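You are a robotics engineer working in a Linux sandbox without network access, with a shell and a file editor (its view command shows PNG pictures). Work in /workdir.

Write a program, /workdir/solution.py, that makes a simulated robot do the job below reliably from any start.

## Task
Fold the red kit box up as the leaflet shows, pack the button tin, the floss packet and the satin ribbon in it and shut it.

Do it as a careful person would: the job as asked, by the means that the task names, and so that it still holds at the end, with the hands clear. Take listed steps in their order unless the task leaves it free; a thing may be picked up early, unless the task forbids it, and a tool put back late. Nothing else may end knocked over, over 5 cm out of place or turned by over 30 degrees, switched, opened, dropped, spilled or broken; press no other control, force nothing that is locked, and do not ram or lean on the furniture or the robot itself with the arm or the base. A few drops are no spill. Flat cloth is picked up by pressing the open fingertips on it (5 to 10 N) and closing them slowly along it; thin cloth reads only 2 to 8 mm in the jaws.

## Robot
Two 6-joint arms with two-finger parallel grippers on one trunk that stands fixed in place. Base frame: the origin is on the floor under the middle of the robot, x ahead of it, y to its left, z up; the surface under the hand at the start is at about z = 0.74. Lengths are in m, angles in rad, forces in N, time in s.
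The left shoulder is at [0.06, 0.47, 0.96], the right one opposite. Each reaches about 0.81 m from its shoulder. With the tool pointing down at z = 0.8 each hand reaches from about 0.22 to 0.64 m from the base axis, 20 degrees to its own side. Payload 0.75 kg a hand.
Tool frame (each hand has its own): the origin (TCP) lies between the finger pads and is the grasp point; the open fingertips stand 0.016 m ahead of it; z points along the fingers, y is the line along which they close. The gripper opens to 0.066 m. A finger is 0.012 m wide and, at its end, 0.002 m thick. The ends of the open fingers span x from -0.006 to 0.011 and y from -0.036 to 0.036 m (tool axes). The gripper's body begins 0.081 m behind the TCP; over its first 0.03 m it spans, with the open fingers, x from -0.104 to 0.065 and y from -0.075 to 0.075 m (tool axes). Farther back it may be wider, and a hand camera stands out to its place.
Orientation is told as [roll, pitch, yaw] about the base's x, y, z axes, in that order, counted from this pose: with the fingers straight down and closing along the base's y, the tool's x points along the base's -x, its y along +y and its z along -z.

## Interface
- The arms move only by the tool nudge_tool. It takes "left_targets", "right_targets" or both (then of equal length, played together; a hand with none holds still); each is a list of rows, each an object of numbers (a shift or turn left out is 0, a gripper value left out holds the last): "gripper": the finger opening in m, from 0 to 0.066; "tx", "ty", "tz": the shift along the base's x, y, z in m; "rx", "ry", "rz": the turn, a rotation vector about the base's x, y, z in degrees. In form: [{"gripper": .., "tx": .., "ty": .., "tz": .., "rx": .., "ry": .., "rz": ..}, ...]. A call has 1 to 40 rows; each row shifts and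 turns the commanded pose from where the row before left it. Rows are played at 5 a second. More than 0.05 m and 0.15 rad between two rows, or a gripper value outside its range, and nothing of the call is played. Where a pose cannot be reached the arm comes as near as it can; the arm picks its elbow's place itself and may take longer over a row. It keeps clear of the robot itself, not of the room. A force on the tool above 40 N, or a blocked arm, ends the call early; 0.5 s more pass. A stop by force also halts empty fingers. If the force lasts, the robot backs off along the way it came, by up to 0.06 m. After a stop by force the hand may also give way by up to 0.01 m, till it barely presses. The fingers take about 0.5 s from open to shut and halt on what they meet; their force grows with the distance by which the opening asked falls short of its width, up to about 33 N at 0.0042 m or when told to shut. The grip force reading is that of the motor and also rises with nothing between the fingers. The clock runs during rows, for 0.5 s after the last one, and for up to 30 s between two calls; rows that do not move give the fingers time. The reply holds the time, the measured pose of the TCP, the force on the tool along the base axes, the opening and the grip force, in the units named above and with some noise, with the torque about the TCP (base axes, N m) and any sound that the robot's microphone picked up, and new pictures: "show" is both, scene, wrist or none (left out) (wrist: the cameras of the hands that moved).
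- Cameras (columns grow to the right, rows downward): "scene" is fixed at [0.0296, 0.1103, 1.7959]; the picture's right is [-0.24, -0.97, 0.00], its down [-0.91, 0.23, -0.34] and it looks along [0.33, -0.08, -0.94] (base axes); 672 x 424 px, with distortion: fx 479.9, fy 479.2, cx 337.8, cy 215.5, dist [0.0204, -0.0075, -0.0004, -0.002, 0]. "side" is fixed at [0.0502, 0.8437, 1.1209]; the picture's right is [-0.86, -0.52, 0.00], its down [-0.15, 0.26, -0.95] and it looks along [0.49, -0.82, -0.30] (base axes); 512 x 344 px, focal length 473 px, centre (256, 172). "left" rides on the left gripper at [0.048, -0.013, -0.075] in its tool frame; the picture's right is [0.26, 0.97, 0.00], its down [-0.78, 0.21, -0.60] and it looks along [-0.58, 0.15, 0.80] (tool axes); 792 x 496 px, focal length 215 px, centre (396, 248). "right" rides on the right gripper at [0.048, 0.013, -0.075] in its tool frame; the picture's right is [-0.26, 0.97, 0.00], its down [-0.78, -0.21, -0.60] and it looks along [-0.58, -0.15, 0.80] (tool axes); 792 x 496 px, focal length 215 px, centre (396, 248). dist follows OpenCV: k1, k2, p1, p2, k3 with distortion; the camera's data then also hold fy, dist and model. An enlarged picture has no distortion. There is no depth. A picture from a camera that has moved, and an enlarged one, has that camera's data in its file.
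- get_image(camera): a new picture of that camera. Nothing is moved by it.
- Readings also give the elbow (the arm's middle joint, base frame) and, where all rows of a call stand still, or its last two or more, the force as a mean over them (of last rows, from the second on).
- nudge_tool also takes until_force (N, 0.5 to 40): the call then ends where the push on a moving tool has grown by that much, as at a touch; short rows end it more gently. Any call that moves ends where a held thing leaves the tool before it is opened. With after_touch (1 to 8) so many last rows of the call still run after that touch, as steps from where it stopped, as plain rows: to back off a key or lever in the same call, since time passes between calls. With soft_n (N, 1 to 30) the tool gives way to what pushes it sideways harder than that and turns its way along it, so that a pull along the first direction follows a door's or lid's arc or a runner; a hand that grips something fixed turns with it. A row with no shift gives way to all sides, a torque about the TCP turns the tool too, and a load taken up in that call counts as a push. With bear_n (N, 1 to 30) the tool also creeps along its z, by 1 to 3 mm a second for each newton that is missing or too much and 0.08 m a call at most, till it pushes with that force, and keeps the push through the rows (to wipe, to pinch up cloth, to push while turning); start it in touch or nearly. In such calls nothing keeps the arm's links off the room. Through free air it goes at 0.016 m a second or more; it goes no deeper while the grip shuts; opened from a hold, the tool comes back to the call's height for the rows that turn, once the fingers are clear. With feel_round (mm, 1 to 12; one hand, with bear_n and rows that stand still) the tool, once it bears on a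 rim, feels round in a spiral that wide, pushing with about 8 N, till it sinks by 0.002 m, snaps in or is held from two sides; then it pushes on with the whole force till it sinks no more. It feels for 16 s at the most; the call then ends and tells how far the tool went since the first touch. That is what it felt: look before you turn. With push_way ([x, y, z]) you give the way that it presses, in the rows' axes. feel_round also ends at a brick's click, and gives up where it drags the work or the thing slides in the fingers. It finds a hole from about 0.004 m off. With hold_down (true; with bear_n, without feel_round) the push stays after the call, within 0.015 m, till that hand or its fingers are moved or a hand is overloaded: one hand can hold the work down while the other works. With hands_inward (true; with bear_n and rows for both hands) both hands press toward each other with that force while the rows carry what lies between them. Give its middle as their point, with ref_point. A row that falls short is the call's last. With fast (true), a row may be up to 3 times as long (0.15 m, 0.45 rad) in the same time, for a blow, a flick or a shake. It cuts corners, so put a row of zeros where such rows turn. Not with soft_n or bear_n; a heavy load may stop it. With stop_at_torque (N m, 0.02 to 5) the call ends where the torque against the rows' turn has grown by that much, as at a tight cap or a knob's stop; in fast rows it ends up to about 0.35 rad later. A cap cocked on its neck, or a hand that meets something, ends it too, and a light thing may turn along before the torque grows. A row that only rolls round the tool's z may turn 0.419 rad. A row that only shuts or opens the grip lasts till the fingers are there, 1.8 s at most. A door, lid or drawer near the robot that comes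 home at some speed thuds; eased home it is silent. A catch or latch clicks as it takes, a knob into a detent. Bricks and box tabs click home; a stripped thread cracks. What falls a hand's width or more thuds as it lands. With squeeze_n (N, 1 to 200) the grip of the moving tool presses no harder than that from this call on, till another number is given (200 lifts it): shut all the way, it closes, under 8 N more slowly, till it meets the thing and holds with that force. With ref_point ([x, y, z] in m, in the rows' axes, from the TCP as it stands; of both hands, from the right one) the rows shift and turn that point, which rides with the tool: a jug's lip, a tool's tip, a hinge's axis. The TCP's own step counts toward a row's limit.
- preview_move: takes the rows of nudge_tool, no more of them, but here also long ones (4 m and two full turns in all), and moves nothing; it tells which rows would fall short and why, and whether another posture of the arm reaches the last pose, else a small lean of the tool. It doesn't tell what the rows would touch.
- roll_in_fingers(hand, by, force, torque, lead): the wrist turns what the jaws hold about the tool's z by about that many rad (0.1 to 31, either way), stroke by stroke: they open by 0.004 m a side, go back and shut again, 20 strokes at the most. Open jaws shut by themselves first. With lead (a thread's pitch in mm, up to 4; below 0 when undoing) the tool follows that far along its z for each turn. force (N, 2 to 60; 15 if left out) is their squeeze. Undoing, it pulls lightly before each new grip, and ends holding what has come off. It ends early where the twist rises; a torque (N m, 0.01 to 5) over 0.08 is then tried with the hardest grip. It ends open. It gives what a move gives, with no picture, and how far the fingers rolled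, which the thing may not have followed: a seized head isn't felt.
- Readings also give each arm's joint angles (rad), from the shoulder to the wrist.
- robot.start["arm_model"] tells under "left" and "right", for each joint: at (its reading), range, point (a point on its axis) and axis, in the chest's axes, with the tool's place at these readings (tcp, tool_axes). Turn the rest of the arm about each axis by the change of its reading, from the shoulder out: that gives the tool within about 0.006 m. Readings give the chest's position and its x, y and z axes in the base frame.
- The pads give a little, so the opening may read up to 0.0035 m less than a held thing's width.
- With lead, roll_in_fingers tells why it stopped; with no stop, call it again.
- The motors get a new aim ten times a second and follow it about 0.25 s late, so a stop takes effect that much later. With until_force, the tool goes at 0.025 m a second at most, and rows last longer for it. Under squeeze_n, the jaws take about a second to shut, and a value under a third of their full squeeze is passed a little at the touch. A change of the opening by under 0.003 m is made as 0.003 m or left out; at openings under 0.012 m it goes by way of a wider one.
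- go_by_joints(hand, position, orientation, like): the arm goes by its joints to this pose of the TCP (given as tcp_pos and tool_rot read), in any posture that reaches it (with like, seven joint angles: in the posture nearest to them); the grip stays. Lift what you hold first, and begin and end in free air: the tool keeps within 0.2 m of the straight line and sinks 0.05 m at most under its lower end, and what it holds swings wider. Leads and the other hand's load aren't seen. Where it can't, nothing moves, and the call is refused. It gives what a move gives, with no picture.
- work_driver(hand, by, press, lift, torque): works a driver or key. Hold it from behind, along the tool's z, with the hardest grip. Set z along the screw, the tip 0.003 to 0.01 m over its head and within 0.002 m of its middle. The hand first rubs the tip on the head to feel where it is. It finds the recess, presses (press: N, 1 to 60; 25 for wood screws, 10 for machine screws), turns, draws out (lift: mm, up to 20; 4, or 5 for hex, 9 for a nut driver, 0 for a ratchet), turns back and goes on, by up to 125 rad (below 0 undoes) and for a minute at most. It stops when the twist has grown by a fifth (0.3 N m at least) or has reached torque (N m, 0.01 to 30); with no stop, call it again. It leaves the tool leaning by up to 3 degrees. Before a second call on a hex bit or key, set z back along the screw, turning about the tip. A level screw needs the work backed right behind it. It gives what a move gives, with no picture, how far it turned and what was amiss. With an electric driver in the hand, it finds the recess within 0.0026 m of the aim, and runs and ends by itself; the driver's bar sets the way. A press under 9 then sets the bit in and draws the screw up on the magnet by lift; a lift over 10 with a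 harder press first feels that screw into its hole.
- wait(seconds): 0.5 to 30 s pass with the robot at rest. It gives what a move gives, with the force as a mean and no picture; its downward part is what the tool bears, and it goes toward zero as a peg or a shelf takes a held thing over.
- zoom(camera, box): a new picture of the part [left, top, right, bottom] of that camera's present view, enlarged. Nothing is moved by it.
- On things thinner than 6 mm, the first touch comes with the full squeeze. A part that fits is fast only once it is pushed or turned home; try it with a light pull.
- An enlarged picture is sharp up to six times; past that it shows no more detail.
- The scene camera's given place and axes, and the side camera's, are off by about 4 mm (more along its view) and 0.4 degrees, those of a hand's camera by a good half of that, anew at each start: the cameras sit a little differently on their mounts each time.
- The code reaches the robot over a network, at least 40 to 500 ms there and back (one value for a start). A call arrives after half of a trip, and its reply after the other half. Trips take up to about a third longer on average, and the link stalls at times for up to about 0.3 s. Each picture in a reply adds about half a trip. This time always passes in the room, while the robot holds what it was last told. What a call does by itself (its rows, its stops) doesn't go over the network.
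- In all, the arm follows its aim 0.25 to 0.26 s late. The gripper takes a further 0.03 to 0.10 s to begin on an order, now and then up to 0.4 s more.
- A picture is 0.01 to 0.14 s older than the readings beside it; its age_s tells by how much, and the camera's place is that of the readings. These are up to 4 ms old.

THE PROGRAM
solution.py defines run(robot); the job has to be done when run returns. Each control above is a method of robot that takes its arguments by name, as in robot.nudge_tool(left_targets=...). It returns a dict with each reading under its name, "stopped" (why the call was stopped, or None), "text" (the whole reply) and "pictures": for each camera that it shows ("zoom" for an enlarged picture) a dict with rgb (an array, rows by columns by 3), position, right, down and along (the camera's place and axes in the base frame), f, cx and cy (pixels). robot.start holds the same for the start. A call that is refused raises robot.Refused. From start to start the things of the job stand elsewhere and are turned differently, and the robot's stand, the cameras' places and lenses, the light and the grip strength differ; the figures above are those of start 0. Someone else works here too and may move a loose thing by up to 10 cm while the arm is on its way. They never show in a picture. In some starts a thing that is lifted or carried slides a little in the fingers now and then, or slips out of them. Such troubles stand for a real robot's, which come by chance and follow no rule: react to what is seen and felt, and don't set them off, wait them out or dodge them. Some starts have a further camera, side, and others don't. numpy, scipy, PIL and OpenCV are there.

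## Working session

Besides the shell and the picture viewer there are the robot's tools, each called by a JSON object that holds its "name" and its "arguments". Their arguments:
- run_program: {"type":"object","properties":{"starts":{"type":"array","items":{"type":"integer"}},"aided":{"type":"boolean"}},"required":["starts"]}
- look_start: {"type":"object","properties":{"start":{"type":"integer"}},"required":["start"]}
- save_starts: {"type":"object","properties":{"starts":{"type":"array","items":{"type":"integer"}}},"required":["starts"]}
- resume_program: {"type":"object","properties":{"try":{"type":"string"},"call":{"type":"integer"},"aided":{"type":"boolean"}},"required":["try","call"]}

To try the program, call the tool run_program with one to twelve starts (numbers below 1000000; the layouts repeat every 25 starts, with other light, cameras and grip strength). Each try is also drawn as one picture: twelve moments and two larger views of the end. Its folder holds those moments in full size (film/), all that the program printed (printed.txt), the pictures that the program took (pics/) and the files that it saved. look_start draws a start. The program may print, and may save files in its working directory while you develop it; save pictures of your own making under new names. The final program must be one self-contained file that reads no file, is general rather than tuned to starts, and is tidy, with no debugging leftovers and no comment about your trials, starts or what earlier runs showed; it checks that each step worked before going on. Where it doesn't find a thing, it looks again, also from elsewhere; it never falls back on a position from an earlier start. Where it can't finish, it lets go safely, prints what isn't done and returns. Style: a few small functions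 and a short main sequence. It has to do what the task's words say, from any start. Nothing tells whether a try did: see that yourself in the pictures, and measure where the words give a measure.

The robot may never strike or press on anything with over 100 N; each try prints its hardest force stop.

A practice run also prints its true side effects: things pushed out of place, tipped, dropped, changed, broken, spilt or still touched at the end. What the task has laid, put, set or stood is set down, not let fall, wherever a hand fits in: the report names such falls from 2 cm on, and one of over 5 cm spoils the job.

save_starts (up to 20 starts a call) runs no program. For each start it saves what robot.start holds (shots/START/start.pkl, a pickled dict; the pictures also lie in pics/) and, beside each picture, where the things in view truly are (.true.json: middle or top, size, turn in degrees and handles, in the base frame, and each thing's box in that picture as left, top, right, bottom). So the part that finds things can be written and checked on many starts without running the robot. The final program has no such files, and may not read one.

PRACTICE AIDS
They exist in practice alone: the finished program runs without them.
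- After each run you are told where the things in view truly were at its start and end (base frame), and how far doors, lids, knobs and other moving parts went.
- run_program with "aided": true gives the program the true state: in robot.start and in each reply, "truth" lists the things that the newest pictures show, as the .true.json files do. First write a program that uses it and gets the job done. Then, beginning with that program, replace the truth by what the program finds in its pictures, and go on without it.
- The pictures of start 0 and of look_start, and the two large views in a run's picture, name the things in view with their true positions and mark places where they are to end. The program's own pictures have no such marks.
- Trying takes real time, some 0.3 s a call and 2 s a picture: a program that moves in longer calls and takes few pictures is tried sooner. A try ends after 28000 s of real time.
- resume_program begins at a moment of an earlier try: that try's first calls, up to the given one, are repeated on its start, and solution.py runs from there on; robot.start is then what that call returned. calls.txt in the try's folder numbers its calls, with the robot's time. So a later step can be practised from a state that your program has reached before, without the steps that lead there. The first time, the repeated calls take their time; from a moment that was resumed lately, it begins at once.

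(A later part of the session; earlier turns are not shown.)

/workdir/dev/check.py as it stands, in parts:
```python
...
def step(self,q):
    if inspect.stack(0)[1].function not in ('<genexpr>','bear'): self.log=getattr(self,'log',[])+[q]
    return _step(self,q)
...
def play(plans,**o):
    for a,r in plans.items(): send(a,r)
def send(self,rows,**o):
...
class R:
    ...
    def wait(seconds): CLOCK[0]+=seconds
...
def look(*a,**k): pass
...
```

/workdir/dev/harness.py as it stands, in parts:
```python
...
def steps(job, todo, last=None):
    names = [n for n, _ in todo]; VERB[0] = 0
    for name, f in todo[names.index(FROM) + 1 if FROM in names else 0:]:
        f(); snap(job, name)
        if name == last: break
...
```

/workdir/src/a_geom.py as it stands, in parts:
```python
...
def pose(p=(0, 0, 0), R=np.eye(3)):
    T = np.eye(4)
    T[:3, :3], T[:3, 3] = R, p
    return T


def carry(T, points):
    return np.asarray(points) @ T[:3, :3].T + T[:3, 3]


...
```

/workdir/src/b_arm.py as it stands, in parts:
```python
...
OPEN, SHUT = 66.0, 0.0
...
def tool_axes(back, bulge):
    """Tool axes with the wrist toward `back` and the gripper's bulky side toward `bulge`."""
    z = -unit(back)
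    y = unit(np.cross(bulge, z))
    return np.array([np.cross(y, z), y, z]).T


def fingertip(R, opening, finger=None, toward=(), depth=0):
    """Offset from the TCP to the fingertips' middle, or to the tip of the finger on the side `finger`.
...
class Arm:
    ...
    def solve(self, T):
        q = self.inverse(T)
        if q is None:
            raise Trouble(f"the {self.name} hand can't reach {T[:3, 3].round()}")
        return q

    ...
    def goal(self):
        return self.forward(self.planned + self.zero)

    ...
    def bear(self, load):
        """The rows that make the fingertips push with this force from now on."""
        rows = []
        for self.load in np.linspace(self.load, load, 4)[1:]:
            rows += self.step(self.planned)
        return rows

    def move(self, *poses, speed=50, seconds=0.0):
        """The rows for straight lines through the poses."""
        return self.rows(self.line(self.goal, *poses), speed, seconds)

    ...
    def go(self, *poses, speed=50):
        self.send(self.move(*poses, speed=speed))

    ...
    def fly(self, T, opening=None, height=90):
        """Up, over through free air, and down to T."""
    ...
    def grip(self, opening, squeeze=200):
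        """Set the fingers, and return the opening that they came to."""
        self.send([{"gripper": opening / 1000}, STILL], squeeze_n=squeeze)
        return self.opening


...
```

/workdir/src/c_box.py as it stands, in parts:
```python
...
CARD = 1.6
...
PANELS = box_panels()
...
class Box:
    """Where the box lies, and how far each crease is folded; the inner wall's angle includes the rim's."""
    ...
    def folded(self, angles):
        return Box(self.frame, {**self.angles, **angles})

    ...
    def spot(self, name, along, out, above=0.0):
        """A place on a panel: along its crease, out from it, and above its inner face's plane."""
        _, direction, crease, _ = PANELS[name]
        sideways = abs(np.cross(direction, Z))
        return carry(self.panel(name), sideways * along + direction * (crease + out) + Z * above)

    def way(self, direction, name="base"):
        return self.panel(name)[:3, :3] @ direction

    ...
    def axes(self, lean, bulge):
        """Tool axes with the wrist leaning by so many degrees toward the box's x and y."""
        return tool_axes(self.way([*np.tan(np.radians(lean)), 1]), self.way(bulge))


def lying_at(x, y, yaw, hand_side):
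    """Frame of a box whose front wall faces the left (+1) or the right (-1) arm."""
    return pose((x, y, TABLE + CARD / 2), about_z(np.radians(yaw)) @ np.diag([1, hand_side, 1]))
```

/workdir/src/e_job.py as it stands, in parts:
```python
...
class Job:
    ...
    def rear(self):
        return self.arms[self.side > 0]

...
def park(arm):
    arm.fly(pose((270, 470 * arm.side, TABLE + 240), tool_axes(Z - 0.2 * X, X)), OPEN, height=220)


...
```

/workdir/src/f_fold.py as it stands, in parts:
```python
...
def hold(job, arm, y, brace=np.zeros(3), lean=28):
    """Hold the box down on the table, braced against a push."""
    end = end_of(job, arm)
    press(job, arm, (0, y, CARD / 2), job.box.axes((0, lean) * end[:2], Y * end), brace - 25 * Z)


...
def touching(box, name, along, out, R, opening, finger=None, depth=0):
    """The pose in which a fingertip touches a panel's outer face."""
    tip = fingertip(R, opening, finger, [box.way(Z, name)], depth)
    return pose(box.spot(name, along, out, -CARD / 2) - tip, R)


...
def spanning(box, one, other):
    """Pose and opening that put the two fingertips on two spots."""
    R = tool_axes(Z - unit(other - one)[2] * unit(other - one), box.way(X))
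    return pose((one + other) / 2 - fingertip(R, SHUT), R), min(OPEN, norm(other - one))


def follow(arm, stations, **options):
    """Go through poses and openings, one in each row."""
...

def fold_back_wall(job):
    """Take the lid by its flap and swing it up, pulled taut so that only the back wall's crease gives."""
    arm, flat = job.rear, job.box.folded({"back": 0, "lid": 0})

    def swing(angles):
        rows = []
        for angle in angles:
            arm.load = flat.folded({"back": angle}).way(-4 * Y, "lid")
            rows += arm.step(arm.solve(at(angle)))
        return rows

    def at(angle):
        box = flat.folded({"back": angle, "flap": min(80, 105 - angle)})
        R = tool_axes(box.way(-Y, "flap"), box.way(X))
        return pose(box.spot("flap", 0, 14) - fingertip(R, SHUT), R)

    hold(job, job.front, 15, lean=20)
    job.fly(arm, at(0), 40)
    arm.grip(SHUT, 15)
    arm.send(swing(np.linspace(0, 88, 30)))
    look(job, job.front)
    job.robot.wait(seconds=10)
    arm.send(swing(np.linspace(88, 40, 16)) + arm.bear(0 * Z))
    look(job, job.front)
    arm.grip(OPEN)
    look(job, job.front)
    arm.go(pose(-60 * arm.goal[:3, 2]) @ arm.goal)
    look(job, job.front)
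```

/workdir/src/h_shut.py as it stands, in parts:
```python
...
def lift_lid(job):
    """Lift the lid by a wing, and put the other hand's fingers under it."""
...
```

```bash
cd /workdir && cat src/h_shut.py dev/harness.py dev/s9.py dev/s12.py dev/mk.py dev/check.py dev/post.py dev/p.sh dev/q.sh dev/mont.py; ls runs | tail -20; cat /tmp/w/s3.py
```

```text
# ---------------------------------------------------------------- shutting

def under_lid(box, back, out):
    """The pose in which the shut fingers, nearly level, bear the lid."""
    return touching(box.folded({"back": back, "lid": 0}), "lid", 0, out, box.axes((0, -78), X), SHUT, depth=15)


def lift_lid(job):
    """Lift the lid by a wing, and put the other hand's fingers under it."""
    arm, flat = job.front, job.box.folded({"back": 0, "lid": 0})
    R = flat.axes((0, 24), -Y)
    grasp = pose(flat.spot("near wing", -205, 22) - fingertip(R, SHUT), R)
    let_up(arm)
    job.fly(job.rear, pose(flat.way(-50 * Y)) @ under_lid(flat, 22, 145), SHUT)
    job.fly(arm, grasp, 40)
    arm.grip(SHUT, 10)
    arm.go(*(flat.folded({"back": a}).panel("lid") @ inv(flat.panel("lid")) @ grasp for a in (8, 17, 26)))
    look(job, arm)
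    job.rear.go(under_lid(flat, 22, 145))
    arm.grip(30)
    job.box.angles["back"] = 22
    arm.go(pose(-50 * arm.goal[:3, 2]) @ arm.goal)
    look(job, arm)


def raise_back_wall(job):
    job.rear.go(*(under_lid(job.box, a, np.interp(a, (40, 90), (145, 50))) for a in np.linspace(25, 90, 14)))
    job.box.angles.update(back=90, lid=0)


def across_hinge(box, lid):
    """Pose and opening with one fingertip on the upright back wall and the other on the lid."""
    box = box.folded({"back": 90, "lid": lid})
    return spanning(box, box.spot("lid", 0, 50, -CARD / 2), box.spot("back", 0, 38, -CARD / 2))


def lower_lid(job, *angles):
    follow(job.rear, [across_hinge(job.box, a) for a in angles])
    job.box.angles["lid"] = angles[-1]


def tuck_flap(job):
    arm, R = job.front, job.box.axes((0, 55), Y)

    def at(y, z):
        return pose(carry(job.box.frame, (0, y, z)) - fingertip(R, SHUT), R)

    arm.send(arm.bear(0 * Z) + arm.move(pose(job.box.way((0, 20, 15))) @ arm.goal, at(120, 87)))
    lower_lid(job, *range(58, 70, 2))
    look(job, arm)
    arm.go(at(64, 87))
    look(job, arm)
    play({arm: arm.move(at(68, 68), seconds=1.2),
          job.rear: sum((job.rear.step(job.rear.solve(across_hinge(job.box, a)[0])) for a in np.linspace(70, 79, 8)), [])})
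    look(job, arm)
    arm.go(at(120, 90))
    look(job, arm)
    lower_lid(job, *range(80, 93, 2))
    look(job, arm)


def shut(job):
    lift_lid(job)
    hold_by_rim(job)
    raise_back_wall(job)
    look(job, job.front)
    lower_lid(job, *range(14, 58, 2))
    look(job, job.front)
    tuck_flap(job)

# ======================= DEV HARNESS =======================
import pickle, traceback, base64, inspect
np.set_printoptions(precision=1, suppress=True, linewidth=220)
def short_name(n, side):
    n = n[12:]; r, l = ('near', 'far') if side > 0 else ('far', 'near')
    n = n.replace('right', r).replace('left', l).replace('lid wing', 'wing')
    return {'front wall': 'front', 'wall top': 'rim', 'inner wall': 'inner', 'back wall': 'back', 'lid flap': 'flap'}.get(n, n)
class Proxy:
    def __init__(s, robot): s.r = robot; s.start = robot.start; s.Refused = robot.Refused; s.n = 0; s.truth = robot.start.get('truth'); s.last = robot.start; s.snaps = {}; s.looks = []; s.calls = []
    def __getattr__(s, name):
        def f(**kw):
            r = getattr(s.r, name)(**kw); s.n += 1
            if r.get('pictures'): s.truth = r.get('truth')
            if 'clock' in r: s.last = r
            s.calls.append((s.n, name, kw, {k: v for k, v in r.items() if k != 'pictures'}))
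            if r.get('heard') or r['stopped']: print(f'  #{s.n} !!', r['stopped'], r.get('heard'))
            return r
        return f
def true_box(job):
    side = job.side; T = job.robot.truth or []; ang = dict(job.box.angles); piv = {}; c = None
    for t in T:
        if t['name'] == 'red kit box': c = t
        elif 'now' in t and t['name'].startswith('red kit box'):
            n = short_name(t['name'], side)
            if n in PANELS: ang[n] = t['now']; piv[n] = 1000 * np.array(t['pivot'])
            else: print('   other', t)
    if 'inner' in piv: ang['inner'] += ang['rim']
    G = getattr(job, 'G', np.eye(4)); b0 = Box(inv(G) @ job.box.frame, ang)
    def f(x):
        b = shifted(b0, x); e = [x * 1e-3]
        if c: e.append(b.frame[:2, 3] - 1000 * np.array(c['centre'][:2]))
        for n, p in piv.items():
            e.append(np.cross(p - b.spot(n, 0, 0), b.way(np.cross(PANELS[n][1], Z), n)) * (1 if PANELS[n][0] == 'base' or abs(ang[PANELS[n][0]]) < 2 else 0.3))
        return np.concatenate(e)
    return Box(G @ shifted(b0, least_squares(f, np.zeros(3)).x).frame, ang), c, set(piv)
def brief(b): return f"({b.frame[0,3]:.1f},{b.frame[1,3]:.1f},{np.degrees(np.arctan2(b.frame[1,0],b.frame[0,0])):.1f}) " + ' '.join(f"{''.join(w[0] for w in n.split()) if ' ' in n else n}={a:.0f}" for n, a in b.angles.items() if abs(a) > 1.5)
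def tell(job, camera='scene'):
    job.picture(camera); b, c, _ = true_box(job); print(f'  #{job.robot.n} TRUE', brief(b), c and c['tilt'] or ''); return b
def scene_zoom(job):
    v = View(job.robot.start['pictures']['scene']) if not hasattr(job, 'scene') else job.scene
    job.robot.get_image(camera='scene')
def truth_look(job, arm, *creases):
    belief = (job.box.frame, dict(job.box.angles))
    v = job.view(arm); b, c, seen = true_box(job); job.box = b; z = scene_zoom(job); b, c, seen2 = true_box(job); seen |= seen2
    job.robot.looks.append(dict(n=job.robot.n, arm=arm.name, camera=v.camera, creases=creases, belief=belief, true=(b.frame, b.angles), seen=seen))
    print(f'  #{job.robot.n} TRUE', brief(b), c and c['tilt'] or ''); job.box = b
_play = play; VERB = [1]
def play(plans, **o):
    try: _play(plans, **o)
    finally:
      for self in plans:
        r = self.robot.last; e = self.tool[:3, 3] - self.goal[:3, 3]
        st = [s.function for s in inspect.stack(0)[1:6] if s.function not in ('send', 'go')]
        if VERB[0]: print(f"#{self.robot.n} t={r['clock']:.0f} {self.name[0]} {st[0]}<{st[1]} err{e} rot{rotation_between(self.goal, self.tool)} F{np.array(r[self.name+'_wrist_force'])} w={self.opening:.1f}")
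def snap(job, name):
    st = {k: v for k, v in job.__dict__.items() if k not in ('robot', 'arms', 'box')}
    job.robot.snaps[name] = (job.robot.n, pickle.dumps((st, [{k: v for k, v in a.__dict__.items() if k != 'robot'} for a in job.arms], job.box.frame, job.box.angles)))
    print(f'== {name} #{job.robot.n} t={job.robot.last["clock"]:.0f}')
def restore(job, n, blob):
    st, arms, frame, angles = pickle.loads(base64.b64decode(blob)); job.__dict__.update(st); job.box = Box(frame, angles); job.robot.n = n
    for a, d in zip(job.arms, arms): a.__dict__.update(d)
def begin(job):
    VERB[0] = 0
    for a in job.arms: park(a)
    job.box = find_blank(job.picture('scene'))
    calibrate(job); print('cal', brief(job.box)); b = tell(job); job.G = job.box.frame @ inv(b.frame)

def tip_in_box(job, arm, finger=None):
    T = arm.tool; return carry(inv(job.box.frame), T[:3, 3] + fingertip(T[:3, :3], arm.opening, finger, [-Z])) + [0, 0, CARD / 2]
def force(job, arm): return inv(job.box.frame)[:3, :3] @ job.robot.last[arm.name + '_wrist_force']
def zoom_at(job, arm, p, size=70):
    v = job.view(arm); u = v.project(p)
    job.robot.zoom(camera=arm.name, box=[int(max(0, u[0]-size)), int(max(0, u[1]-size*.63)), int(min(791, u[0]+size)), int(min(495, u[1]+size*.63))])
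def steps(job, todo, last=None):
    names = [n for n, _ in todo]; VERB[0] = 0
    for name, f in todo[names.index(FROM) + 1 if FROM in names else 0:]:
        f(); snap(job, name)
        if name == last: break
def run(robot):
    robot = Proxy(robot); job = Job(robot)
    try:
        if RESUME: restore(job, *min(RESUME, key=lambda r: norm(np.subtract(r[0], robot.start['left_joint angles'] + robot.start['right_joint angles'])))[1:])
        if RESUME: snap(job, 'resumed')
        script(job)
    except Exception: print(traceback.format_exc())
    pickle.dump((robot.snaps, robot.looks, robot.calls), open('dev.pkl', 'wb'))
    print('\n' * 3000)
look = truth_look
def script(job):
    steps(job, [('cal', lambda: begin(job)), ('slide1', lambda: slide(job, 447, 0)), ('near', lambda: fold_side(job, 'near')), ('slide2', lambda: slide(job, 375, 45)),
        ('far', lambda: fold_side(job, 'far')), ('ears', lambda: fold_front_ears(job)),
        ('slide3', lambda: slide(job, 385, -25)), ('hem', lambda: crease_inner_wall(job)),
        ('lock', lambda: lock_front_wall(job)), ('bears', lambda: fold_back_ears(job)),
        ('slide4', lambda: slide(job, 390, 130)), ('fwing', lambda: fold_wing(job, 'far')),
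        ('slide5', lambda: slide(job, 430, 170)), ('nwing', lambda: fold_wing(job, 'near')), ('flap', lambda: fold_lid_flap(job)),
        ('slide6', lambda: slide(job, 402, 100)), ('shut', lambda: shut(job))])
look = truth_look
def script(job):
    steps(job, [('slide7', None), ('bears', lambda: fold_back_ears(job)), ('back', lambda: fold_back_wall(job)), ('w', lambda: (job.robot.wait(seconds=10), look(job, job.front)))])
"""mk.py script.py [snapname try...]: build solution.py for a dev run"""
import sys,glob,pickle,base64
s=''.join(open(f).read() for f in sorted(glob.glob('/workdir/src/[a-y]_*.py')))+open('/workdir/dev/harness.py').read()
res=[]
for t in sys.argv[3:]:
    d=glob.glob(f'/workdir/runs/{t}*')[0]; snaps,_,calls=pickle.load(open(d+'/dev.pkl','rb')); n,blob=snaps[sys.argv[2]]
    q=[r['left_joint angles']+r['right_joint angles'] for k,_,_,r in calls if k<=n and 'left_joint angles' in r][-1]
    res.append((q,n,base64.b64encode(blob).decode())); print('resume',d.split('/')[-1],'call',n)
s+=f'RESUME = {res!r}\nFROM = {(sys.argv+[None])[2]!r}\n'+open(sys.argv[1]).read()
compile(s,'solution.py','exec'); open('/workdir/solution.py','w').write(s)
"""offline kinematic + clearance check: python3 check.py side script"""
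import sys,glob,pickle,inspect
from scipy.spatial import cKDTree
for f in sorted(glob.glob('/workdir/src/[a-y]_*.py')): exec(compile(open(f).read(),f,'exec'))
np.set_printoptions(precision=2, suppress=True, linewidth=200)
def boxpts(x,y,z,st=7):
    g=[np.linspace(a,b,2+int(abs(b-a)/st)) for a,b in (x,y,z)]; P=np.stack(np.meshgrid(*g),-1).reshape(-1,3)
    m=np.zeros(len(P),bool)
    for k,(a,b) in enumerate((x,y,z)): m|=(P[:,k]==a)|(P[:,k]==b)
    return P[m]
def finger(w,s):
    P=[]
    for d in np.r_[0:30:3,30:92:6]:
        k=min(d,65); P.append(boxpts((-3.5-.404*k,7.5+.25*k),(w/2-.35+.105*min(d,50),w/2+1.15+.445*min(d,58)),(16-d,16-d),5)*[1,s,1])
    return np.concatenate(P)
def body(side): return np.concatenate([boxpts((-18,18),(-75,75),(-100,-75)),boxpts((36,62),(-13*side-12,-13*side+12),(-88,-62)),boxpts((-115,-60),(-25,25),(-140,-85)),boxpts((-60,-18),(-20,20),(-110,-90)),boxpts((-25,25),(-40,40),(-225,-100),10)])
BODY={s:body(s) for s in (1,-1)}; FING={}
def cloud(arm,q,w):
    T=arm.forward(q); w=round(w)
    if w not in FING: FING[w]=np.r_[finger(w,1),finger(w,-1)]
    wr=T[:3,3]-T[:3,2]*200; F=about_z(q[0])@about_y(q[1]+q[2])
    fore=boxpts((-25,25),(-35,35),(-300,0),14)@F.T+wr
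    return carry(T,FING[w]),np.r_[carry(T,BODY[arm.side]),fore]
def panelpts(box):
    r,c=np.nonzero(BLANK[::8,::8]>=0); n=BLANK[::8,::8][r,c]; P=np.c_[c*4-400,r*4-400,0*r]; F=panel_frames(box)[n]
    return np.einsum('nij,nj->ni',F[:,:3,:3],P)+F[:,:3,3],n
NAMES=list(PANELS); CLOCK=[0]
_rows=Arm.rows
_step=Arm.step
def rows(self,path,speeds,seconds=0):
    self.log=getattr(self,'log',[])+list(path[::3])+[path[-1]]; return _rows(self,path,speeds,seconds)
def step(self,q):
    if inspect.stack(0)[1].function not in ('<genexpr>','bear'): self.log=getattr(self,'log',[])+[q]
    return _step(self,q)
Arm.step=step
def play(plans,**o):
    for a,r in plans.items(): send(a,r)
def send(self,rows,**o):
    CLOCK[0]+=len(rows)*.2+.9; self.joints=self.planned
    w0=self.opening
    for r in rows:
        if 'gripper' in r: self.opening=max(1000*r['gripper'],HELD[0] if len(rows)==2 else 0)
    log=getattr(self,'log',[]); self.log=[]
    if not log or QUIET[0]: return
    other=[a for a in JOB.arms if a is not self][0]; tree=cKDTree(np.concatenate(cloud(other,other.planned,other.opening)))
    bp,bn=panelpts(JOB.box); up=bp[:,2]>TABLE+5; bp,bn=np.r_[bp[up],[[0,0,0]]],np.r_[bn[up],0]; bt=cKDTree(bp)
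    m=dict(table=999,hand=999,leaf=999,slab=999); hitb=(999,''); hitf=(999,'')
    for k,q in enumerate(log):
        f,b=cloud(self,q,self.opening if k>len(log)/4 else w0); a=np.r_[f,b]
        m['table']=min(m['table'],b[:,2].min()-TABLE); m['hand']=min(m['hand'],tree.query(a[::2],distance_upper_bound=120)[0].min())
        l=a[(a[:,2]<TABLE+270)&(a[:,1]>-200)&(a[:,1]<450)]
        if len(l): m['leaf']=min(m['leaf'],(605+0.36*(l[:,2]-TABLE)-l[:,0]).min())
        m['slab']=min(m['slab'],np.hypot(np.maximum(a[:,0]-175,0),np.maximum(a[:,2]-835,0)).min())
        d,i=bt.query(b,distance_upper_bound=60); j=d.argmin()
        if d[j]<hitb[0]: hitb=(d[j],NAMES[bn[i[j]]])
        d,i=bt.query(f,distance_upper_bound=60); j=d.argmin()
        if d[j]<hitf[0]: hitf=(d[j],NAMES[bn[i[j]]])
    Q=np.array(log); st=[s.function for s in inspect.stack()[1:5] if s.function not in ('<module>','main','play')]
    print(f"{'<'.join(st)[:38]:38s} {'F' if self is JOB.front else 'L'} n{len(rows):2d} q2<{Q[:,1].max():.2f} q4 {abs(Q[:,3]).max():.1f} q5 {Q[:,4].min():.2f}..{Q[:,4].max():.2f} q6 {abs(Q[:,5]).max():.1f} |",' '.join(f'{k} {v:.0f}' for k,v in m.items() if v<60),'|',*(f'{t} {h[1]} {h[0]:.0f}' for t,h in (('body',hitb),('fing',hitf)) if h[0]<25))
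Arm.rows=rows; Arm.send=send; QUIET=[False]; HELD=[1.0]
class R:
    start=pickle.load(open('/workdir/shots/0/start.pkl','rb'))
    def wait(seconds): CLOCK[0]+=seconds
JOB=job=Job(R); SIDE=int(sys.argv[1]); job.box=Box(lying_at(440,40*SIDE,0,SIDE))
def look(*a,**k): pass
exec(open(sys.argv[2]).read()); print('clock',round(CLOCK[0]))
"""post.py run from to: tip positions in the box frame for each call"""
import sys,glob,pickle
for f in sorted(glob.glob('/workdir/src/[a-y]_*.py')): exec(compile(open(f).read(),f,'exec'))
np.set_printoptions(precision=1, suppress=True, linewidth=200)
class R: start=pickle.load(open('/workdir/shots/0/start.pkl','rb'))
def load(run):
    d=glob.glob(f'/workdir/runs/{run}*')[0]; snaps,looks,calls=pickle.load(open(d+'/dev.pkl','rb'))
    job=Job(R)
    if snaps: blob=list(snaps.values())[0][1]
    else:
        import re,base64
        blob=base64.b64decode(re.search(r"RESUME = \(\d+, '(.*?)'\)",open(d+'/solution.py').read()).group(1))
    st,arms,frame,angles=pickle.loads(blob); job.__dict__.update(st); job.box=Box(frame,angles)
    for a,s in zip(job.arms,arms): a.__dict__.update(s)
    return d,job,snaps,looks,calls
if __name__=='__main__':
  d,job,snaps,looks,calls=load(sys.argv[1])
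  for n,name,kw,r in calls:
    for l in looks:
        if l['n']<=n: job.box=Box(*l['true'])
    if name!='nudge_tool' or not int(sys.argv[2])<=n<=int(sys.argv[3]): continue
    for a in job.arms:
        if a.name+'_targets' in kw:
            a.take_readings(r); T=a.tool; I=inv(job.box.frame)
            tips=[carry(I,T[:3,3]+fingertip(T[:3,:3],a.opening,s*T[:3,1],[-Z]))+[0,0,CARD/2] for s in (1,-1)]
            print(n,a.name[0],len(kw[a.name+'_targets']),'tips',*(tips if a.opening>3 else tips[:1]),'F',I[:3,:3]@r[a.name+'_wrist_force'],f'w={a.opening:.1f}',r['stopped'] or '')
#!/bin/bash
# p.sh NNN [width]: printed output of a run
for d in /workdir/runs/$1_*; do echo "== $(basename $d)"; grep -v '^ *$' $d/printed.txt | grep -v '^    \|^  File\|was stopped\|were stopped' | sed 's/(the readings are.*//' | cut -c1-${2:-230}; done
#!/bin/bash
/workdir/dev/p.sh $1 190 | sed 's/TRUE //; s/front=90 rim=9. inner=1[78]. //; s/fs=.. ffe=9.//; s/ns=.. nfe=9.//' | cut -c1-160
import sys, numpy as np
from PIL import Image, ImageDraw
# usage: mont.py out cols scale files...
out, cols, sc = sys.argv[1], int(sys.argv[2]), float(sys.argv[3]); fs = sys.argv[4:]
ims = [Image.open(f).convert('RGB') for f in fs]
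ims = [i.resize((int(i.width*sc), int(i.height*sc)), Image.LANCZOS) for i in ims]
w, h = max(i.width for i in ims), max(i.height for i in ims)
M = Image.new('RGB', (w*cols, h*((len(ims)+cols-1)//cols)))
for k, (i, f) in enumerate(zip(ims, fs)):
    ImageDraw.Draw(i).text((3, 3), f.split('/')[-1], fill=(255, 255, 0))
    M.paste(i, (w*(k % cols), h*(k//cols)))
M.save(out)
027_start6
028_start6
029_start6
030_start6
031_start6
032_start6
033_start6
034_start6
035_start6
036_start6
037_start6
038_start6
039_start0
039_start6
039_start7
040_start0
041_start0
042_start0
043_start0
044_start0
A={**dict.fromkeys(PANELS,0.),'front':90,'rim':90,'inner':180,'far side':89,'near side':89,'far front ear':90,'near front ear':90}
job.box=Box(lying_at(392,-22*SIDE,0,SIDE),A)
QUIET[0]=True
for a in job.arms: park(a)
QUIET[0]=False
fold_back_ears(job)
```

```bash
cd /workdir && ls runs/044_start0 runs/044_start0/pics | head -60; dev/q.sh 044; ls start0/pics
```

```text
runs/044_start0:
calls.txt
dev.pkl
film
film.png
pics
printed.txt
solution.py

runs/044_start0/pics:
337_scene.json
337_scene.png
339_right.json
339_right.png
340_scene.json
340_scene.png
348_right.json
348_right.png
349_scene.json
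349_scene.png
355_right.json
355_right.png
356_scene.json
356_scene.png
363_left.json
363_left.png
364_scene.json
364_scene.png
367_left.json
367_left.png
368_scene.json
368_scene.png
370_left.json
370_left.png
371_scene.json
371_scene.png
373_left.json
373_left.png
374_scene.json
374_scene.png
376_left.json
376_left.png
377_scene.json
377_scene.png
== 044_start0
== resumed #285 t=734
  #288 (397.3,-18.9,0.1) flap=82  fbe=75 fw=95  nbe=75 nw=93 
  #297 (397.3,-18.9,0.1) flap=82  fbe=98 fw=95  nbe=75 nw=93 
  #304 (397.3,-18.9,0.1) flap=82  fbe=98 fw=95  nbe=99 nw=93 
== bears #304 t=781
  #312 (397.3,-19.1,0.1) back=85 lid=4 flap=16  fbe=98 fw=95  nbe=99 nw=93 
  #316 (397.4,-59.1,-28.7) back=85 flap=64  fbe=98 fw=95  nbe=99 nw=93 
  #319 (397.1,-61.3,-32.1) back=85 flap=53  fbe=98 fw=95  nbe=99 nw=93 
  #322 (397.2,-19.2,0.1) back=34 flap=53  fbe=98 fw=95  nbe=99 nw=93 
== back #322 t=823
  #325 (397.2,-19.2,0.1) back=34 flap=53  fbe=98 fw=95  nbe=99 nw=93 
== w #325 t=834
000_left.json
000_left.png
000_right.json
000_right.png
000_scene.json
000_scene.png
000_side.json
000_side.png
```

View /workdir/runs/044_start0/film.png

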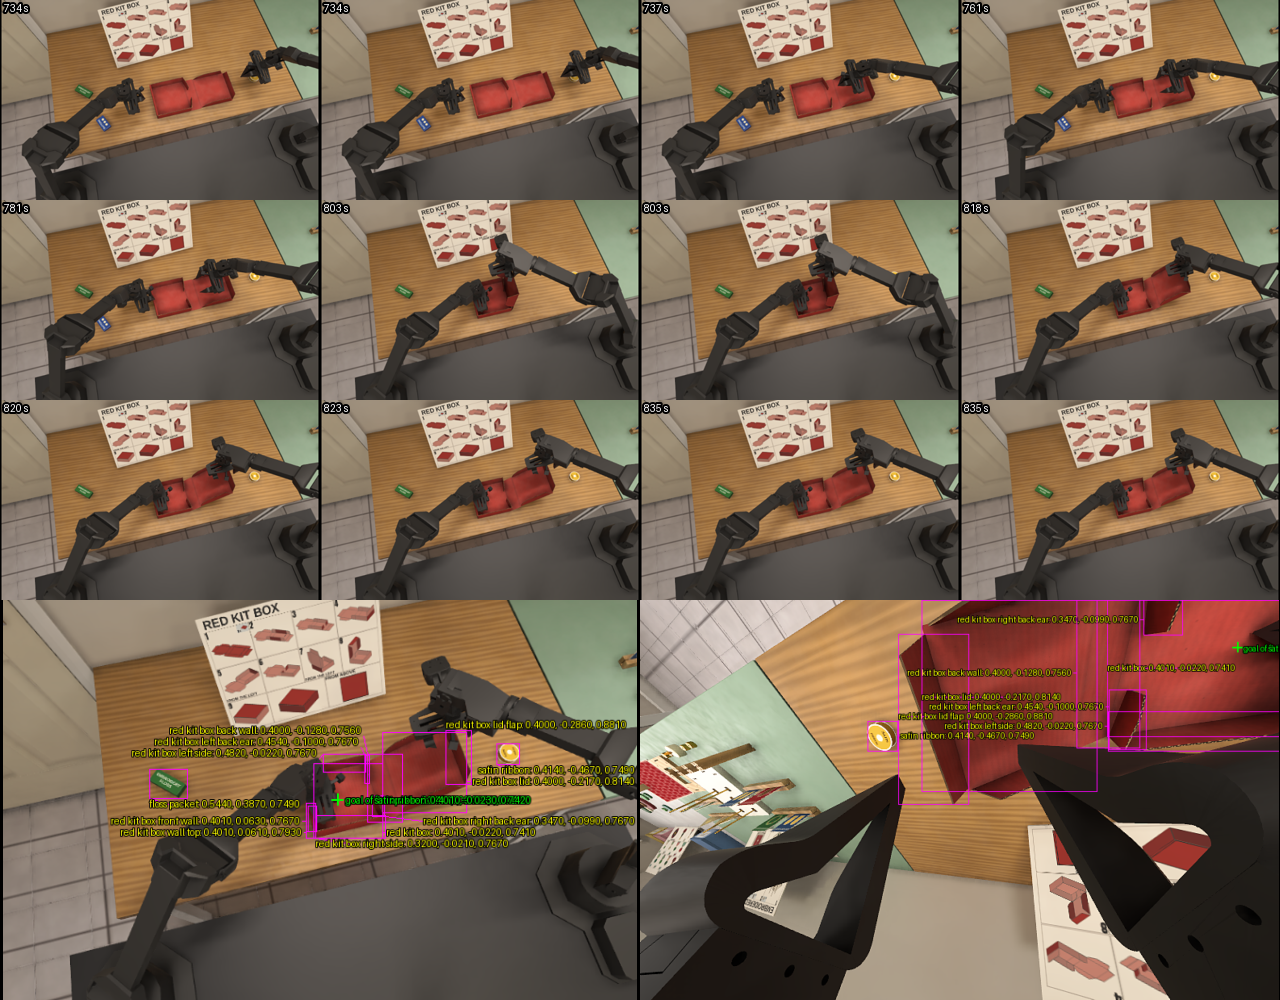

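View /workdir/runs/044_start0/pics/376_left.png

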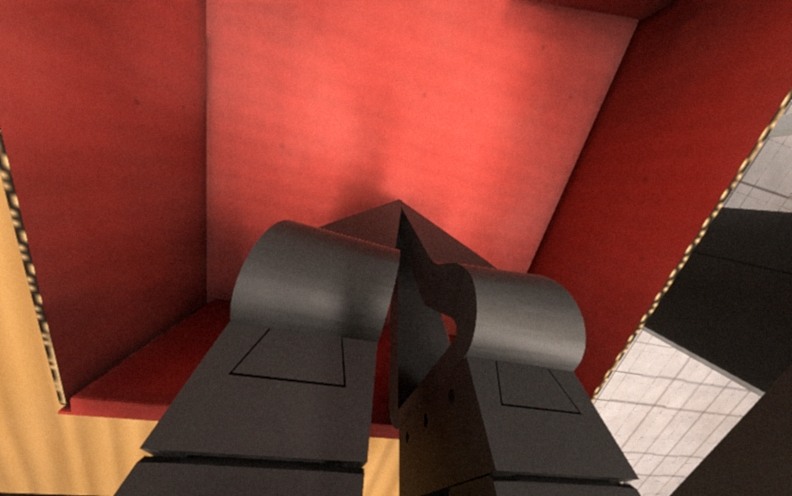

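```bash
cd /workdir && python3 - <<'E'
s=open('src/f_fold.py').read()
i=s.index('def fold_back_wall(job):')
s=s[:i]+'''def lift_lid(job, top):
    """Take the lid by its flap and swing it up, pulled taut so that only the back wall's crease gives."""
    arm, flat = job.rear, job.box.folded({"back": 0, "lid": 0})

    def at(angle):
        box = flat.folded({"back": angle, "flap": min(80, 118 - angle)})
        R = tool_axes(box.way(-Y, "flap"), box.way(X))
        return pose(box.spot("flap", 0, 22) - fingertip(R, SHUT), R)

    def swing(start, stop):
        rows = []
        for angle in np.linspace(start, stop, 18):
            arm.load = flat.folded({"back": angle}).way(-4 * Y, "lid")
            rows += arm.step(arm.solve(at(angle)))
        return rows

    job.fly(arm, at(job.box.angles["back"]), 40)
    arm.grip(SHUT, 15)
    arm.send(swing(job.box.angles["back"], top))
    look(job, job.front)
    job.robot.wait(seconds=2)
    arm.send(swing(top, 18) + arm.bear(0 * Z))
    arm.grip(40)
    arm.go(pose(-60 * arm.goal[:3, 2]) @ arm.goal)
    job.box.angles["back"] = 15
    look(job, arm, "back", "flap")
'''
open('src/f_fold.py','w').write(s)
open('src/h_shut.py','w').write('''

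# ---------------------------------------------------------------- shutting

def under_lid(box, back):
    """The pose in which the shut fingers bear the lid from behind."""
    lean, out = np.interp(back, (8, 22), (58, 78)), np.interp(back, (20, 40, 90), (154, 130, 50))
    return touching(box.folded({"back": back, "lid": 0}), "lid", 0, out, box.axes((0, -lean), X), SHUT, depth=8)


def raise_back_wall(job):
    arm, first = job.rear, max(9, job.box.angles["back"] - 8)
    job.fly(arm, pose(job.box.way(-50 * Y)) @ under_lid(job.box, first), SHUT)
    arm.go(under_lid(job.box, first))
    look(job, arm)
    arm.go(*(under_lid(job.box, a) for a in np.linspace(first, 90, 20)))
    job.box.angles.update(back=90, lid=0)


def fold_back_wall(job):
    hold(job, job.front, 15, lean=20)
    lift_lid(job, 56)
    raise_back_wall(job)
    look(job, job.rear)
    job.robot.wait(seconds=8)
    job.rear.go(*(under_lid(job.box, a) for a in np.linspace(90, 22, 16)))
    job.rear.go(pose(job.box.way(-50 * Y)) @ job.rear.goal)
    job.box.angles["back"] = 34
    look(job, job.rear, "back", "flap")


def across_hinge(box, lid):
    """Pose and opening with one fingertip on the upright back wall and the other on the lid."""
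    box = box.folded({"back": 90, "lid": lid})
    return spanning(box, box.spot("lid", 0, 50, -CARD / 2), box.spot("back", 0, 38, -CARD / 2))


def lower_lid(job, *angles):
    follow(job.rear, [across_hinge(job.box, a) for a in angles])
    job.box.angles["lid"] = angles[-1]


def tuck_flap(job):
    arm, R = job.front, job.box.axes((0, 55), Y)

    def at(y, z):
        return pose(carry(job.box.frame, (0, y, z)) - fingertip(R, SHUT), R)

    arm.send(arm.bear(0 * Z) + arm.move(pose(job.box.way((0, 20, 65))) @ arm.goal, at(125, 100)))
    lower_lid(job, *range(30, 70, 2))
    look(job, arm)
    arm.go(at(105, 92), at(64, 85))
    look(job, arm)
    play({arm: arm.move(at(68, 68), seconds=1.2),
          job.rear: sum((job.rear.step(job.rear.solve(across_hinge(job.box, a)[0])) for a in np.linspace(70, 79, 8)), [])})
    look(job, arm)
    arm.go(at(120, 90))
    look(job, arm)
    lower_lid(job, *range(80, 93, 2))
    look(job, arm)


def shut(job):
    raise_back_wall(job)
    look(job, job.front)
    lower_lid(job, *range(14, 30, 2))
    look(job, job.front)
    tuck_flap(job)
    job.rear.go(pose(-60 * job.rear.goal[:3, 2]) @ job.rear.goal)
    job.robot.wait(seconds=5)
    look(job, job.front)
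''')
E
cat > /tmp/w/s4.py <<'E'
A={**dict.fromkeys(PANELS,0.),'front':90,'rim':90,'inner':180,'far side':89,'near side':89,'far front ear':90,'near front ear':90,'far back ear':98,'near back ear':98,'far wing':94,'near wing':94,'flap':82}
import os
job.box=Box(lying_at(float(os.environ.get('X0',397)),float(os.environ.get('Y0',-19))*SIDE,0,SIDE),A)
QUIET[0]=True
for a in job.arms: park(a)
QUIET[0]=False
fold_back_wall(job)
shut(job)
E
python3 dev/check.py 1 /tmp/w/s4.py
```

```text
fly<fly<press<hold                     F n22 q2<0.84 q4 0.3 q5 0.79..1.16 q6 2.3 |  | fing rim 21
press<hold<fold_back_wall              F n 7 q2<0.87 q4 0.3 q5 0.76..0.78 q6 2.2 | table 58 | fing inner 13
fly<fly<lift_lid<fold_back_wall        L n11 q2<0.40 q4 0.3 q5 0.62..1.16 q6 0.2 |  | fing flap 18
lift_lid<fold_back_wall                L n18 q2<0.52 q4 0.4 q5 0.62..1.72 q6 0.8 |  | fing flap 1
lift_lid<fold_back_wall                L n21 q2<0.52 q4 0.4 q5 0.99..1.72 q6 0.8 |  |
go<lift_lid<fold_back_wall             L n 9 q2<0.32 q4 0.1 q5 1.01..1.18 q6 0.6 |  |
fly<fly<raise_back_wall<fold_back_wall L n21 q2<0.69 q4 1.2 q5 1.15..1.28 q6 1.2 | table 7 | fing flap 22
go<raise_back_wall<fold_back_wall      L n 8 q2<0.69 q4 1.3 q5 1.10..1.15 q6 1.2 | table 7 | fing flap 16
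go<raise_back_wall<fold_back_wall      L n28 q2<0.73 q4 1.9 q5 1.10..1.40 q6 1.2 | table 7 | body flap 0 fing lid 1
go<fold_back_wall                      L n24 q2<0.73 q4 1.9 q5 1.19..1.40 q6 1.2 | table 19 | fing lid 2
go<fold_back_wall                      L n 8 q2<0.74 q4 1.4 q5 1.41..1.46 q6 1.2 | table 19 |
fly<fly<raise_back_wall<shut           L n13 q2<0.72 q4 1.3 q5 1.45..1.56 q6 1.2 | table 25 |
go<raise_back_wall<shut                L n 8 q2<0.70 q4 1.4 q5 1.40..1.45 q6 1.2 | table 30 |
go<raise_back_wall<shut                L n22 q2<0.70 q4 1.9 q5 1.19..1.40 q6 1.2 | table 30 | body lid 0 fing flap 0
follow<lower_lid<shut                  L n12 q2<0.80 q4 1.9 q5 1.01..1.22 q6 1.2 | table 14 hand 47 | fing lid 0
tuck_flap<shut                         F n23 q2<0.86 q4 1.5 q5 0.64..0.83 q6 2.2 | hand 49 | body flap 2 fing rim 14
follow<lower_lid<tuck_flap<shut        L n23 q2<0.68 q4 1.8 q5 0.61..0.98 q6 1.0 | table 35 | fing lid 0
go<tuck_flap<shut                      F n 9 q2<0.60 q4 1.5 q5 0.72..0.80 q6 0.9 | table 48 | fing flap 1
tuck_flap<shut                         F n 8 q2<0.64 q4 1.6 q5 0.72..0.73 q6 0.9 | table 31 | fing flap 1
go<tuck_flap<shut                      F n 8 q2<0.63 q4 1.6 q5 0.73..0.79 q6 0.9 | table 33 | fing flap 1
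follow<lower_lid<tuck_flap<shut        L n10 q2<0.65 q4 0.5 q5 0.67..0.82 q6 0.6 |  | fing lid 1
go<shut                                L n 9 q2<0.64 q4 0.2 q5 0.83..0.93 q6 0.6 |  | fing back 2
clock 111
```

```bash
cd /workdir && sed -i 's/min(80, 118 - angle)/min(80, 132 - angle)/' src/f_fold.py && sed -i 's/lift_lid(job, 56)/lift_lid(job, 60)/; s/lower_lid(job, \*range(14, 30, 2))/lower_lid(job, *range(14, 20, 2))/; s/lower_lid(job, \*range(30, 70, 2))/lower_lid(job, *range(20, 70, 2))/' src/h_shut.py && python3 dev/check.py 1 /tmp/w/s4.py | sed -n '4,5p;15,17p' && cat > dev/s12.py <<'E'
look = truth_look
def script(job):
    steps(job, [('bears', None), ('back', lambda: fold_back_wall(job)), ('shut', lambda: shut(job))])
E
python3 dev/mk.py dev/s12.py bears 044_start0
```

```text
lift_lid<fold_back_wall                L n18 q2<0.72 q4 0.5 q5 0.62..1.99 q6 0.9 |  | fing flap 1
lift_lid<fold_back_wall                L n21 q2<0.72 q4 0.5 q5 0.99..1.99 q6 0.9 |  |
follow<lower_lid<shut                  L n 7 q2<0.80 q4 1.9 q5 1.16..1.22 q6 1.2 | table 14 hand 55 | fing lid 1
tuck_flap<shut                         F n23 q2<0.86 q4 1.5 q5 0.64..0.83 q6 2.2 | hand 57 | body flap 20 fing rim 14
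follow<lower_lid<tuck_flap<shut        L n28 q2<0.75 q4 1.9 q5 0.61..1.13 q6 1.1 | table 22 | body lid 8 fing lid 0
resume 044_start0 call 304
```

{"name": "resume_program", "arguments": {"try": "044_start0", "call": 304, "aided": true}}

```text
start 0: the program ran to its end; ended at 818 s after 15 calls; force stops 1, the hardest at 40 N; side effects: kit box is still touched; kit ribbon is still touched; picture: runs/045_start0/film.png
truly, at the start (base frame, m): red kit box middle [0.405, 0.036, 0.741], turned 175.0 degrees; button tin middle [0.358, 0.318, 0.749], turned 24.0 degrees; red kit box inside top [0.405, 0.035, 0.742], turned 175.0 degrees; floss packet middle [0.544, 0.387, 0.749], turned -134.0 degrees; satin ribbon middle [0.414, -0.467, 0.749], turned -1.0 degrees; red kit box inner wall middle [0.42, 0.202, 0.741], turned to -0.0 degrees (shut 90.0, open 0.0); red kit box wall top middle [0.417, 0.174, 0.741], turned to -0.0 degrees (shut 90.0, open 0.0); red kit box front wall middle [0.415, 0.146, 0.741], turned to -0.0 degrees (shut 90.0, open 0.0); red kit box left front ear middle [0.521, 0.138, 0.741], turned to -0.0 degrees (shut 90.0, open 0.0); red kit box right back ear middle [0.289, -0.064, 0.741], turned to 0.0 degrees (shut 90.0, open 0.0); red kit box back wall middle [0.396, -0.074, 0.741], turned to -0.0 degrees (shut 90.0, open 0.0); red kit box right lid wing middle [0.288, -0.176, 0.741], turned to 0.0 degrees (shut 90.0, open 0.0); red kit box lid middle [0.386, -0.181, 0.741], turned to 0.0 degrees (shut 90.0, open 0.0); red kit box right front ear middle [0.309, 0.156, 0.741], turned to -0.0 degrees (shut 90.0, open 0.0); red kit box right side middle [0.299, 0.045, 0.741], turned to -0.0 degrees (shut 90.0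, open 0.0); red kit box left lid wing middle [0.484, -0.193, 0.741], turned to 0.0 degrees (shut 90.0, open 0.0)
truly, at the end (base frame, m): red kit box middle [0.401, -0.022, 0.741], turned 180.0 degrees; button tin middle [0.358, 0.318, 0.749], turned 24.0 degrees; red kit box inside top [0.401, -0.023, 0.742], turned 180.0 degrees; floss packet middle [0.544, 0.387, 0.749], turned -134.0 degrees; satin ribbon middle [0.415, -0.467, 0.749], turned -1.0 degrees; red kit box inner wall middle [0.401, 0.058, 0.767], turned to 84.7 degrees (shut 90.0, open 0.0); red kit box front wall middle [0.401, 0.063, 0.767], turned to 89.5 degrees (shut 90.0, open 0.0); red kit box wall top middle [0.401, 0.061, 0.793], turned to 94.5 degrees (shut 90.0, open 0.0); red kit box right front ear middle [0.349, 0.06, 0.767], turned to 89.6 degrees (shut 90.0, open 0.0); red kit box lid flap middle [0.401, -0.308, 0.828], turned to 78.9 degrees (shut 90.0, open 0.0); red kit box left front ear middle [0.453, 0.06, 0.767], turned to 89.6 degrees (shut 90.0, open 0.0); red kit box right side middle [0.32, -0.022, 0.767], turned to 89.9 degrees (shut 90.0, open 0.0); red kit box left side middle [0.482, -0.022, 0.767], turned to 89.6 degrees (shut 90.0, open 0.0); red kit box right back ear middle [0.347, -0.1, 0.767], turned to 99.3 degrees (shut 90.0, open 0.0); red kit box left back ear middle [0.454, -0.101, 0.767], turned to 97.5 degrees (shut 90.0, open 0.0); red kit box back wall middle [0.401, -0.131, 0.749], turned to 18.6 degrees (shut 90.0, open 0.0)
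truly, parts that move: red kit box inner wall turns from 90 (shut) to 0 (open) degrees: -0 at the start, -0 to 97.5 on the way, 84.7 at the end; red kit box wall top turns from 90 (shut) to 0 (open) degrees: -0 at the start, -0 to 107 on the way, 94.5 at the end; red kit box front wall turns from 90 (shut) to 0 (open) degrees: -0 at the start, -0 to 90.5 on the way, 89.5 at the end; red kit box left front ear turns from 90 (shut) to 0 (open) degrees: -0 at the start, -7.3 to 132.3 on the way, 89.6 at the end; red kit box right back ear turns from 90 (shut) to 0 (open) degrees: 0 at the start, -26.1 to 166.3 on the way, 99.3 at the end; red kit box back wall turns from 90 (shut) to 0 (open) degrees: -0 at the start, -0.2 to 18.9 on the way, 18.6 at the end; red kit box right lid wing turns from 90 (shut) to 0 (open) degrees: 0 at the start, 0 to 156.3 on the way, 92.8 at the end; red kit box lid turns from 90 (shut) to 0 (open) degrees: 0 at the start, -0.9 to 7.2 on the way, -0.9 at the end
```

```bash
cd /workdir && dev/p.sh 045 260; python3 dev/post.py 045 305 320; tail -30 runs/045_start0/printed.txt | grep -v '^$' | head; grep -n 'stopped' runs/045_start0/printed.txt | head -3
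```

```text
== 045_start0
== resumed #304 t=781
  #312 TRUE (397.2,-10.5,0.0) front=90 rim=94 inner=179 lid=7 flap=68 fs=90 ffe=90 fbe=98 fw=95 ns=90 nfe=90 nbe=99 nw=93 
  #318 TRUE (397.2,-19.4,0.1) front=90 rim=94 inner=179 back=19 lid=7 flap=79 fs=90 ffe=90 fbe=98 fw=95 ns=90 nfe=90 nbe=99 nw=93 
  #319 !! stopped in row 23 (right hand): the force on the tool passed its limit at 40 N 
Traceback (most recent call last):
<run_path>.Trouble: stopped in row 23 (right hand): the force on the tool passed its limit at 40 N 
305 l 8 tips [-1.  81.2 70.9] F [ 0.1 -0.6 -5.2] w=0.0 
306 l 9 tips [-1.9 14.3 17.5] F [-0.  -0.7  2.4] w=0.0 
307 l 7 tips [-2.6 15.1 -0.2] F [-1.3  2.4 27.8] w=0.0 
308 r 20 tips [  -0.5 -284.    24.7] [  -0.8 -324.2   17.8] F [1.6 1.  2.8] w=40.0 
309 r 2 tips [  -1.3 -301.    20.3] F [-0.1  1.5  2.8] w=0.8 
310 r 18 tips [  -2.2 -174.7  200.8] F [-9.1 -9.2 -6.6] w=0.8 
314 r 21 tips [  -1.5 -292.    89.1] F [ 1.   2.  -4.6] w=0.8 
315 r 2 tips [  -1.2 -273.4   86.5] [  -0.9 -313.6   92.2] F [ 3.8  2.4 -3.3] w=39.8 
316 r 9 tips [  -1.1 -264.3  146.8] [  -0.8 -304.5  152.4] F [-0.4 -0.7 -4.8] w=39.8 
319 r 23 tips [   1.2 -339.3   44.2] F [-0.3 -0.7  2.7] w=0.0 stopped in row 23 (right hand): the force on the tool passed its limit at 40 N (the readings are from after the stop); the commanded pose is now the measured one
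4:  #319 !! stopped in row 23 (right hand): the force on the tool passed its limit at 40 N (the readings are from after the stop); the commanded pose is now the measured one None
38:<run_path>.Trouble: stopped in row 23 (right hand): the force on the tool passed its limit at 40 N (the readings are from after the stop); the commanded pose is now the measured one
```

View /workdir/runs/045_start0/film.png

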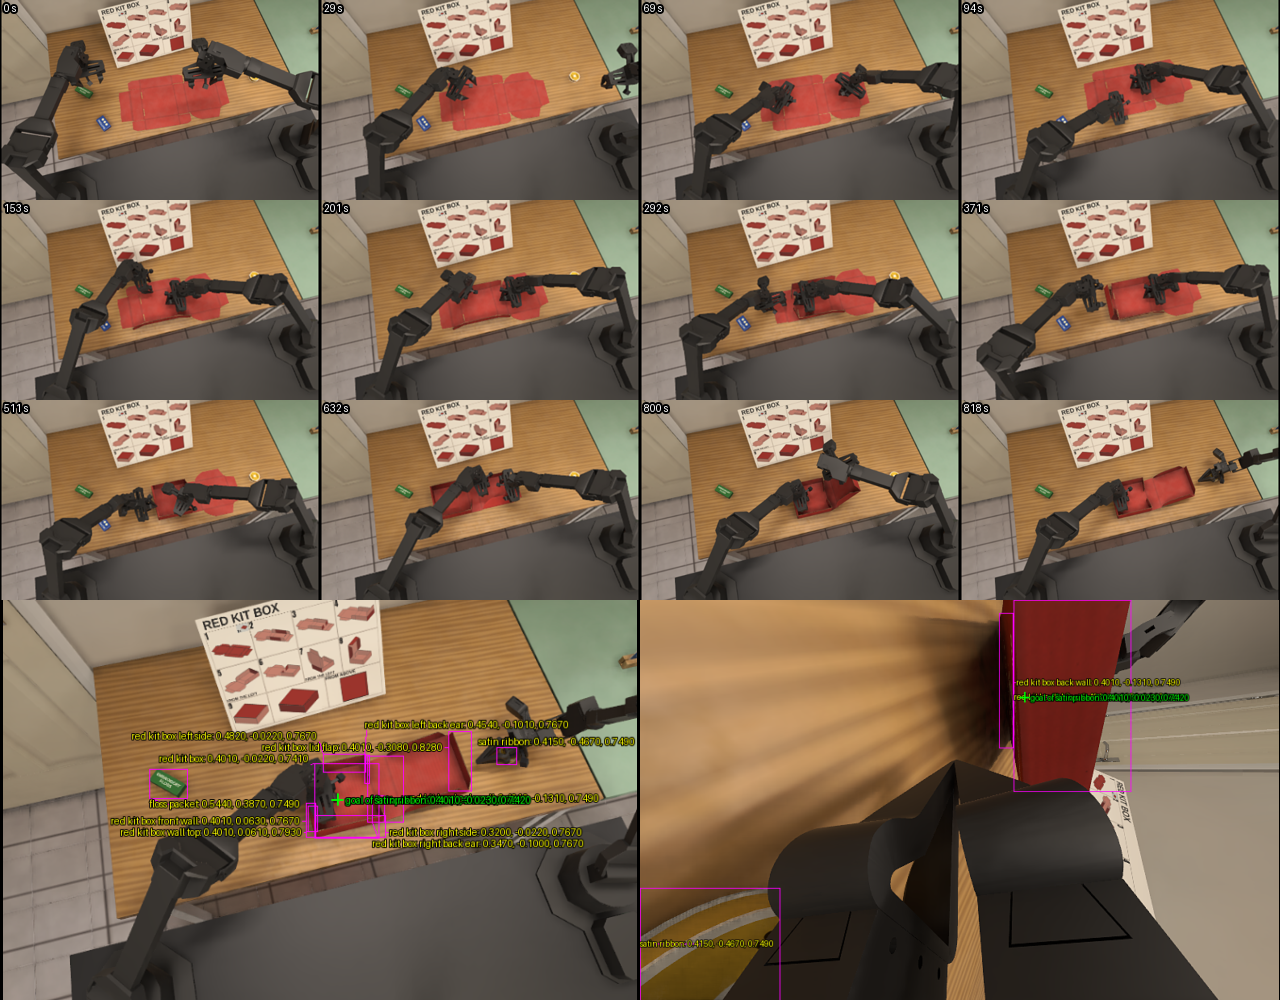

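```bash
cd /workdir && python3 - <<'E'
s=open('src/h_shut.py').read()
s=s.replace("np.interp(back, (8, 22), (58, 78))","np.interp(back, (13, 26), (56, 78))").replace('max(9, job.box.angles["back"] - 8)','max(12, 0.72 * job.box.angles["back"])')
s=s.replace("pose(job.box.way(-50 * Y)) @ under_lid(job.box, first)","pose(job.box.way(-35 * Y)) @ under_lid(job.box, first)")
open('src/h_shut.py','w').write(s)
E
sed -i 's/job.box.angles\["back"\] = 15/job.box.angles["back"] = 18/' src/f_fold.py
python3 dev/check.py 1 /tmp/w/s4.py | sed -n '7,14p'; python3 dev/mk.py dev/s12.py bears 044_start0
```

```text
fly<fly<raise_back_wall<fold_back_wall L n20 q2<0.60 q4 1.2 q5 1.09..1.23 q6 1.1 | table 28 | fing flap 18
go<raise_back_wall<fold_back_wall      L n 6 q2<0.60 q4 1.3 q5 1.05..1.09 q6 1.1 | table 28 | fing flap 14
go<raise_back_wall<fold_back_wall      L n27 q2<0.69 q4 1.9 q5 1.05..1.39 q6 1.2 | table 28 | body flap 1 fing flap 0
go<fold_back_wall                      L n24 q2<0.69 q4 1.9 q5 1.19..1.40 q6 1.2 | table 31 | fing lid 2
go<fold_back_wall                      L n 8 q2<0.67 q4 1.4 q5 1.30..1.35 q6 1.2 | table 31 |
fly<fly<raise_back_wall<shut           L n14 q2<0.69 q4 1.3 q5 1.36..1.49 q6 1.2 | table 30 |
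go<raise_back_wall<shut                L n 6 q2<0.68 q4 1.4 q5 1.36..1.39 q6 1.2 | table 30 |
go<raise_back_wall<shut                L n23 q2<0.68 q4 1.9 q5 1.19..1.39 q6 1.2 | table 30 | body lid 0 fing flap 0
resume 044_start0 call 304
```

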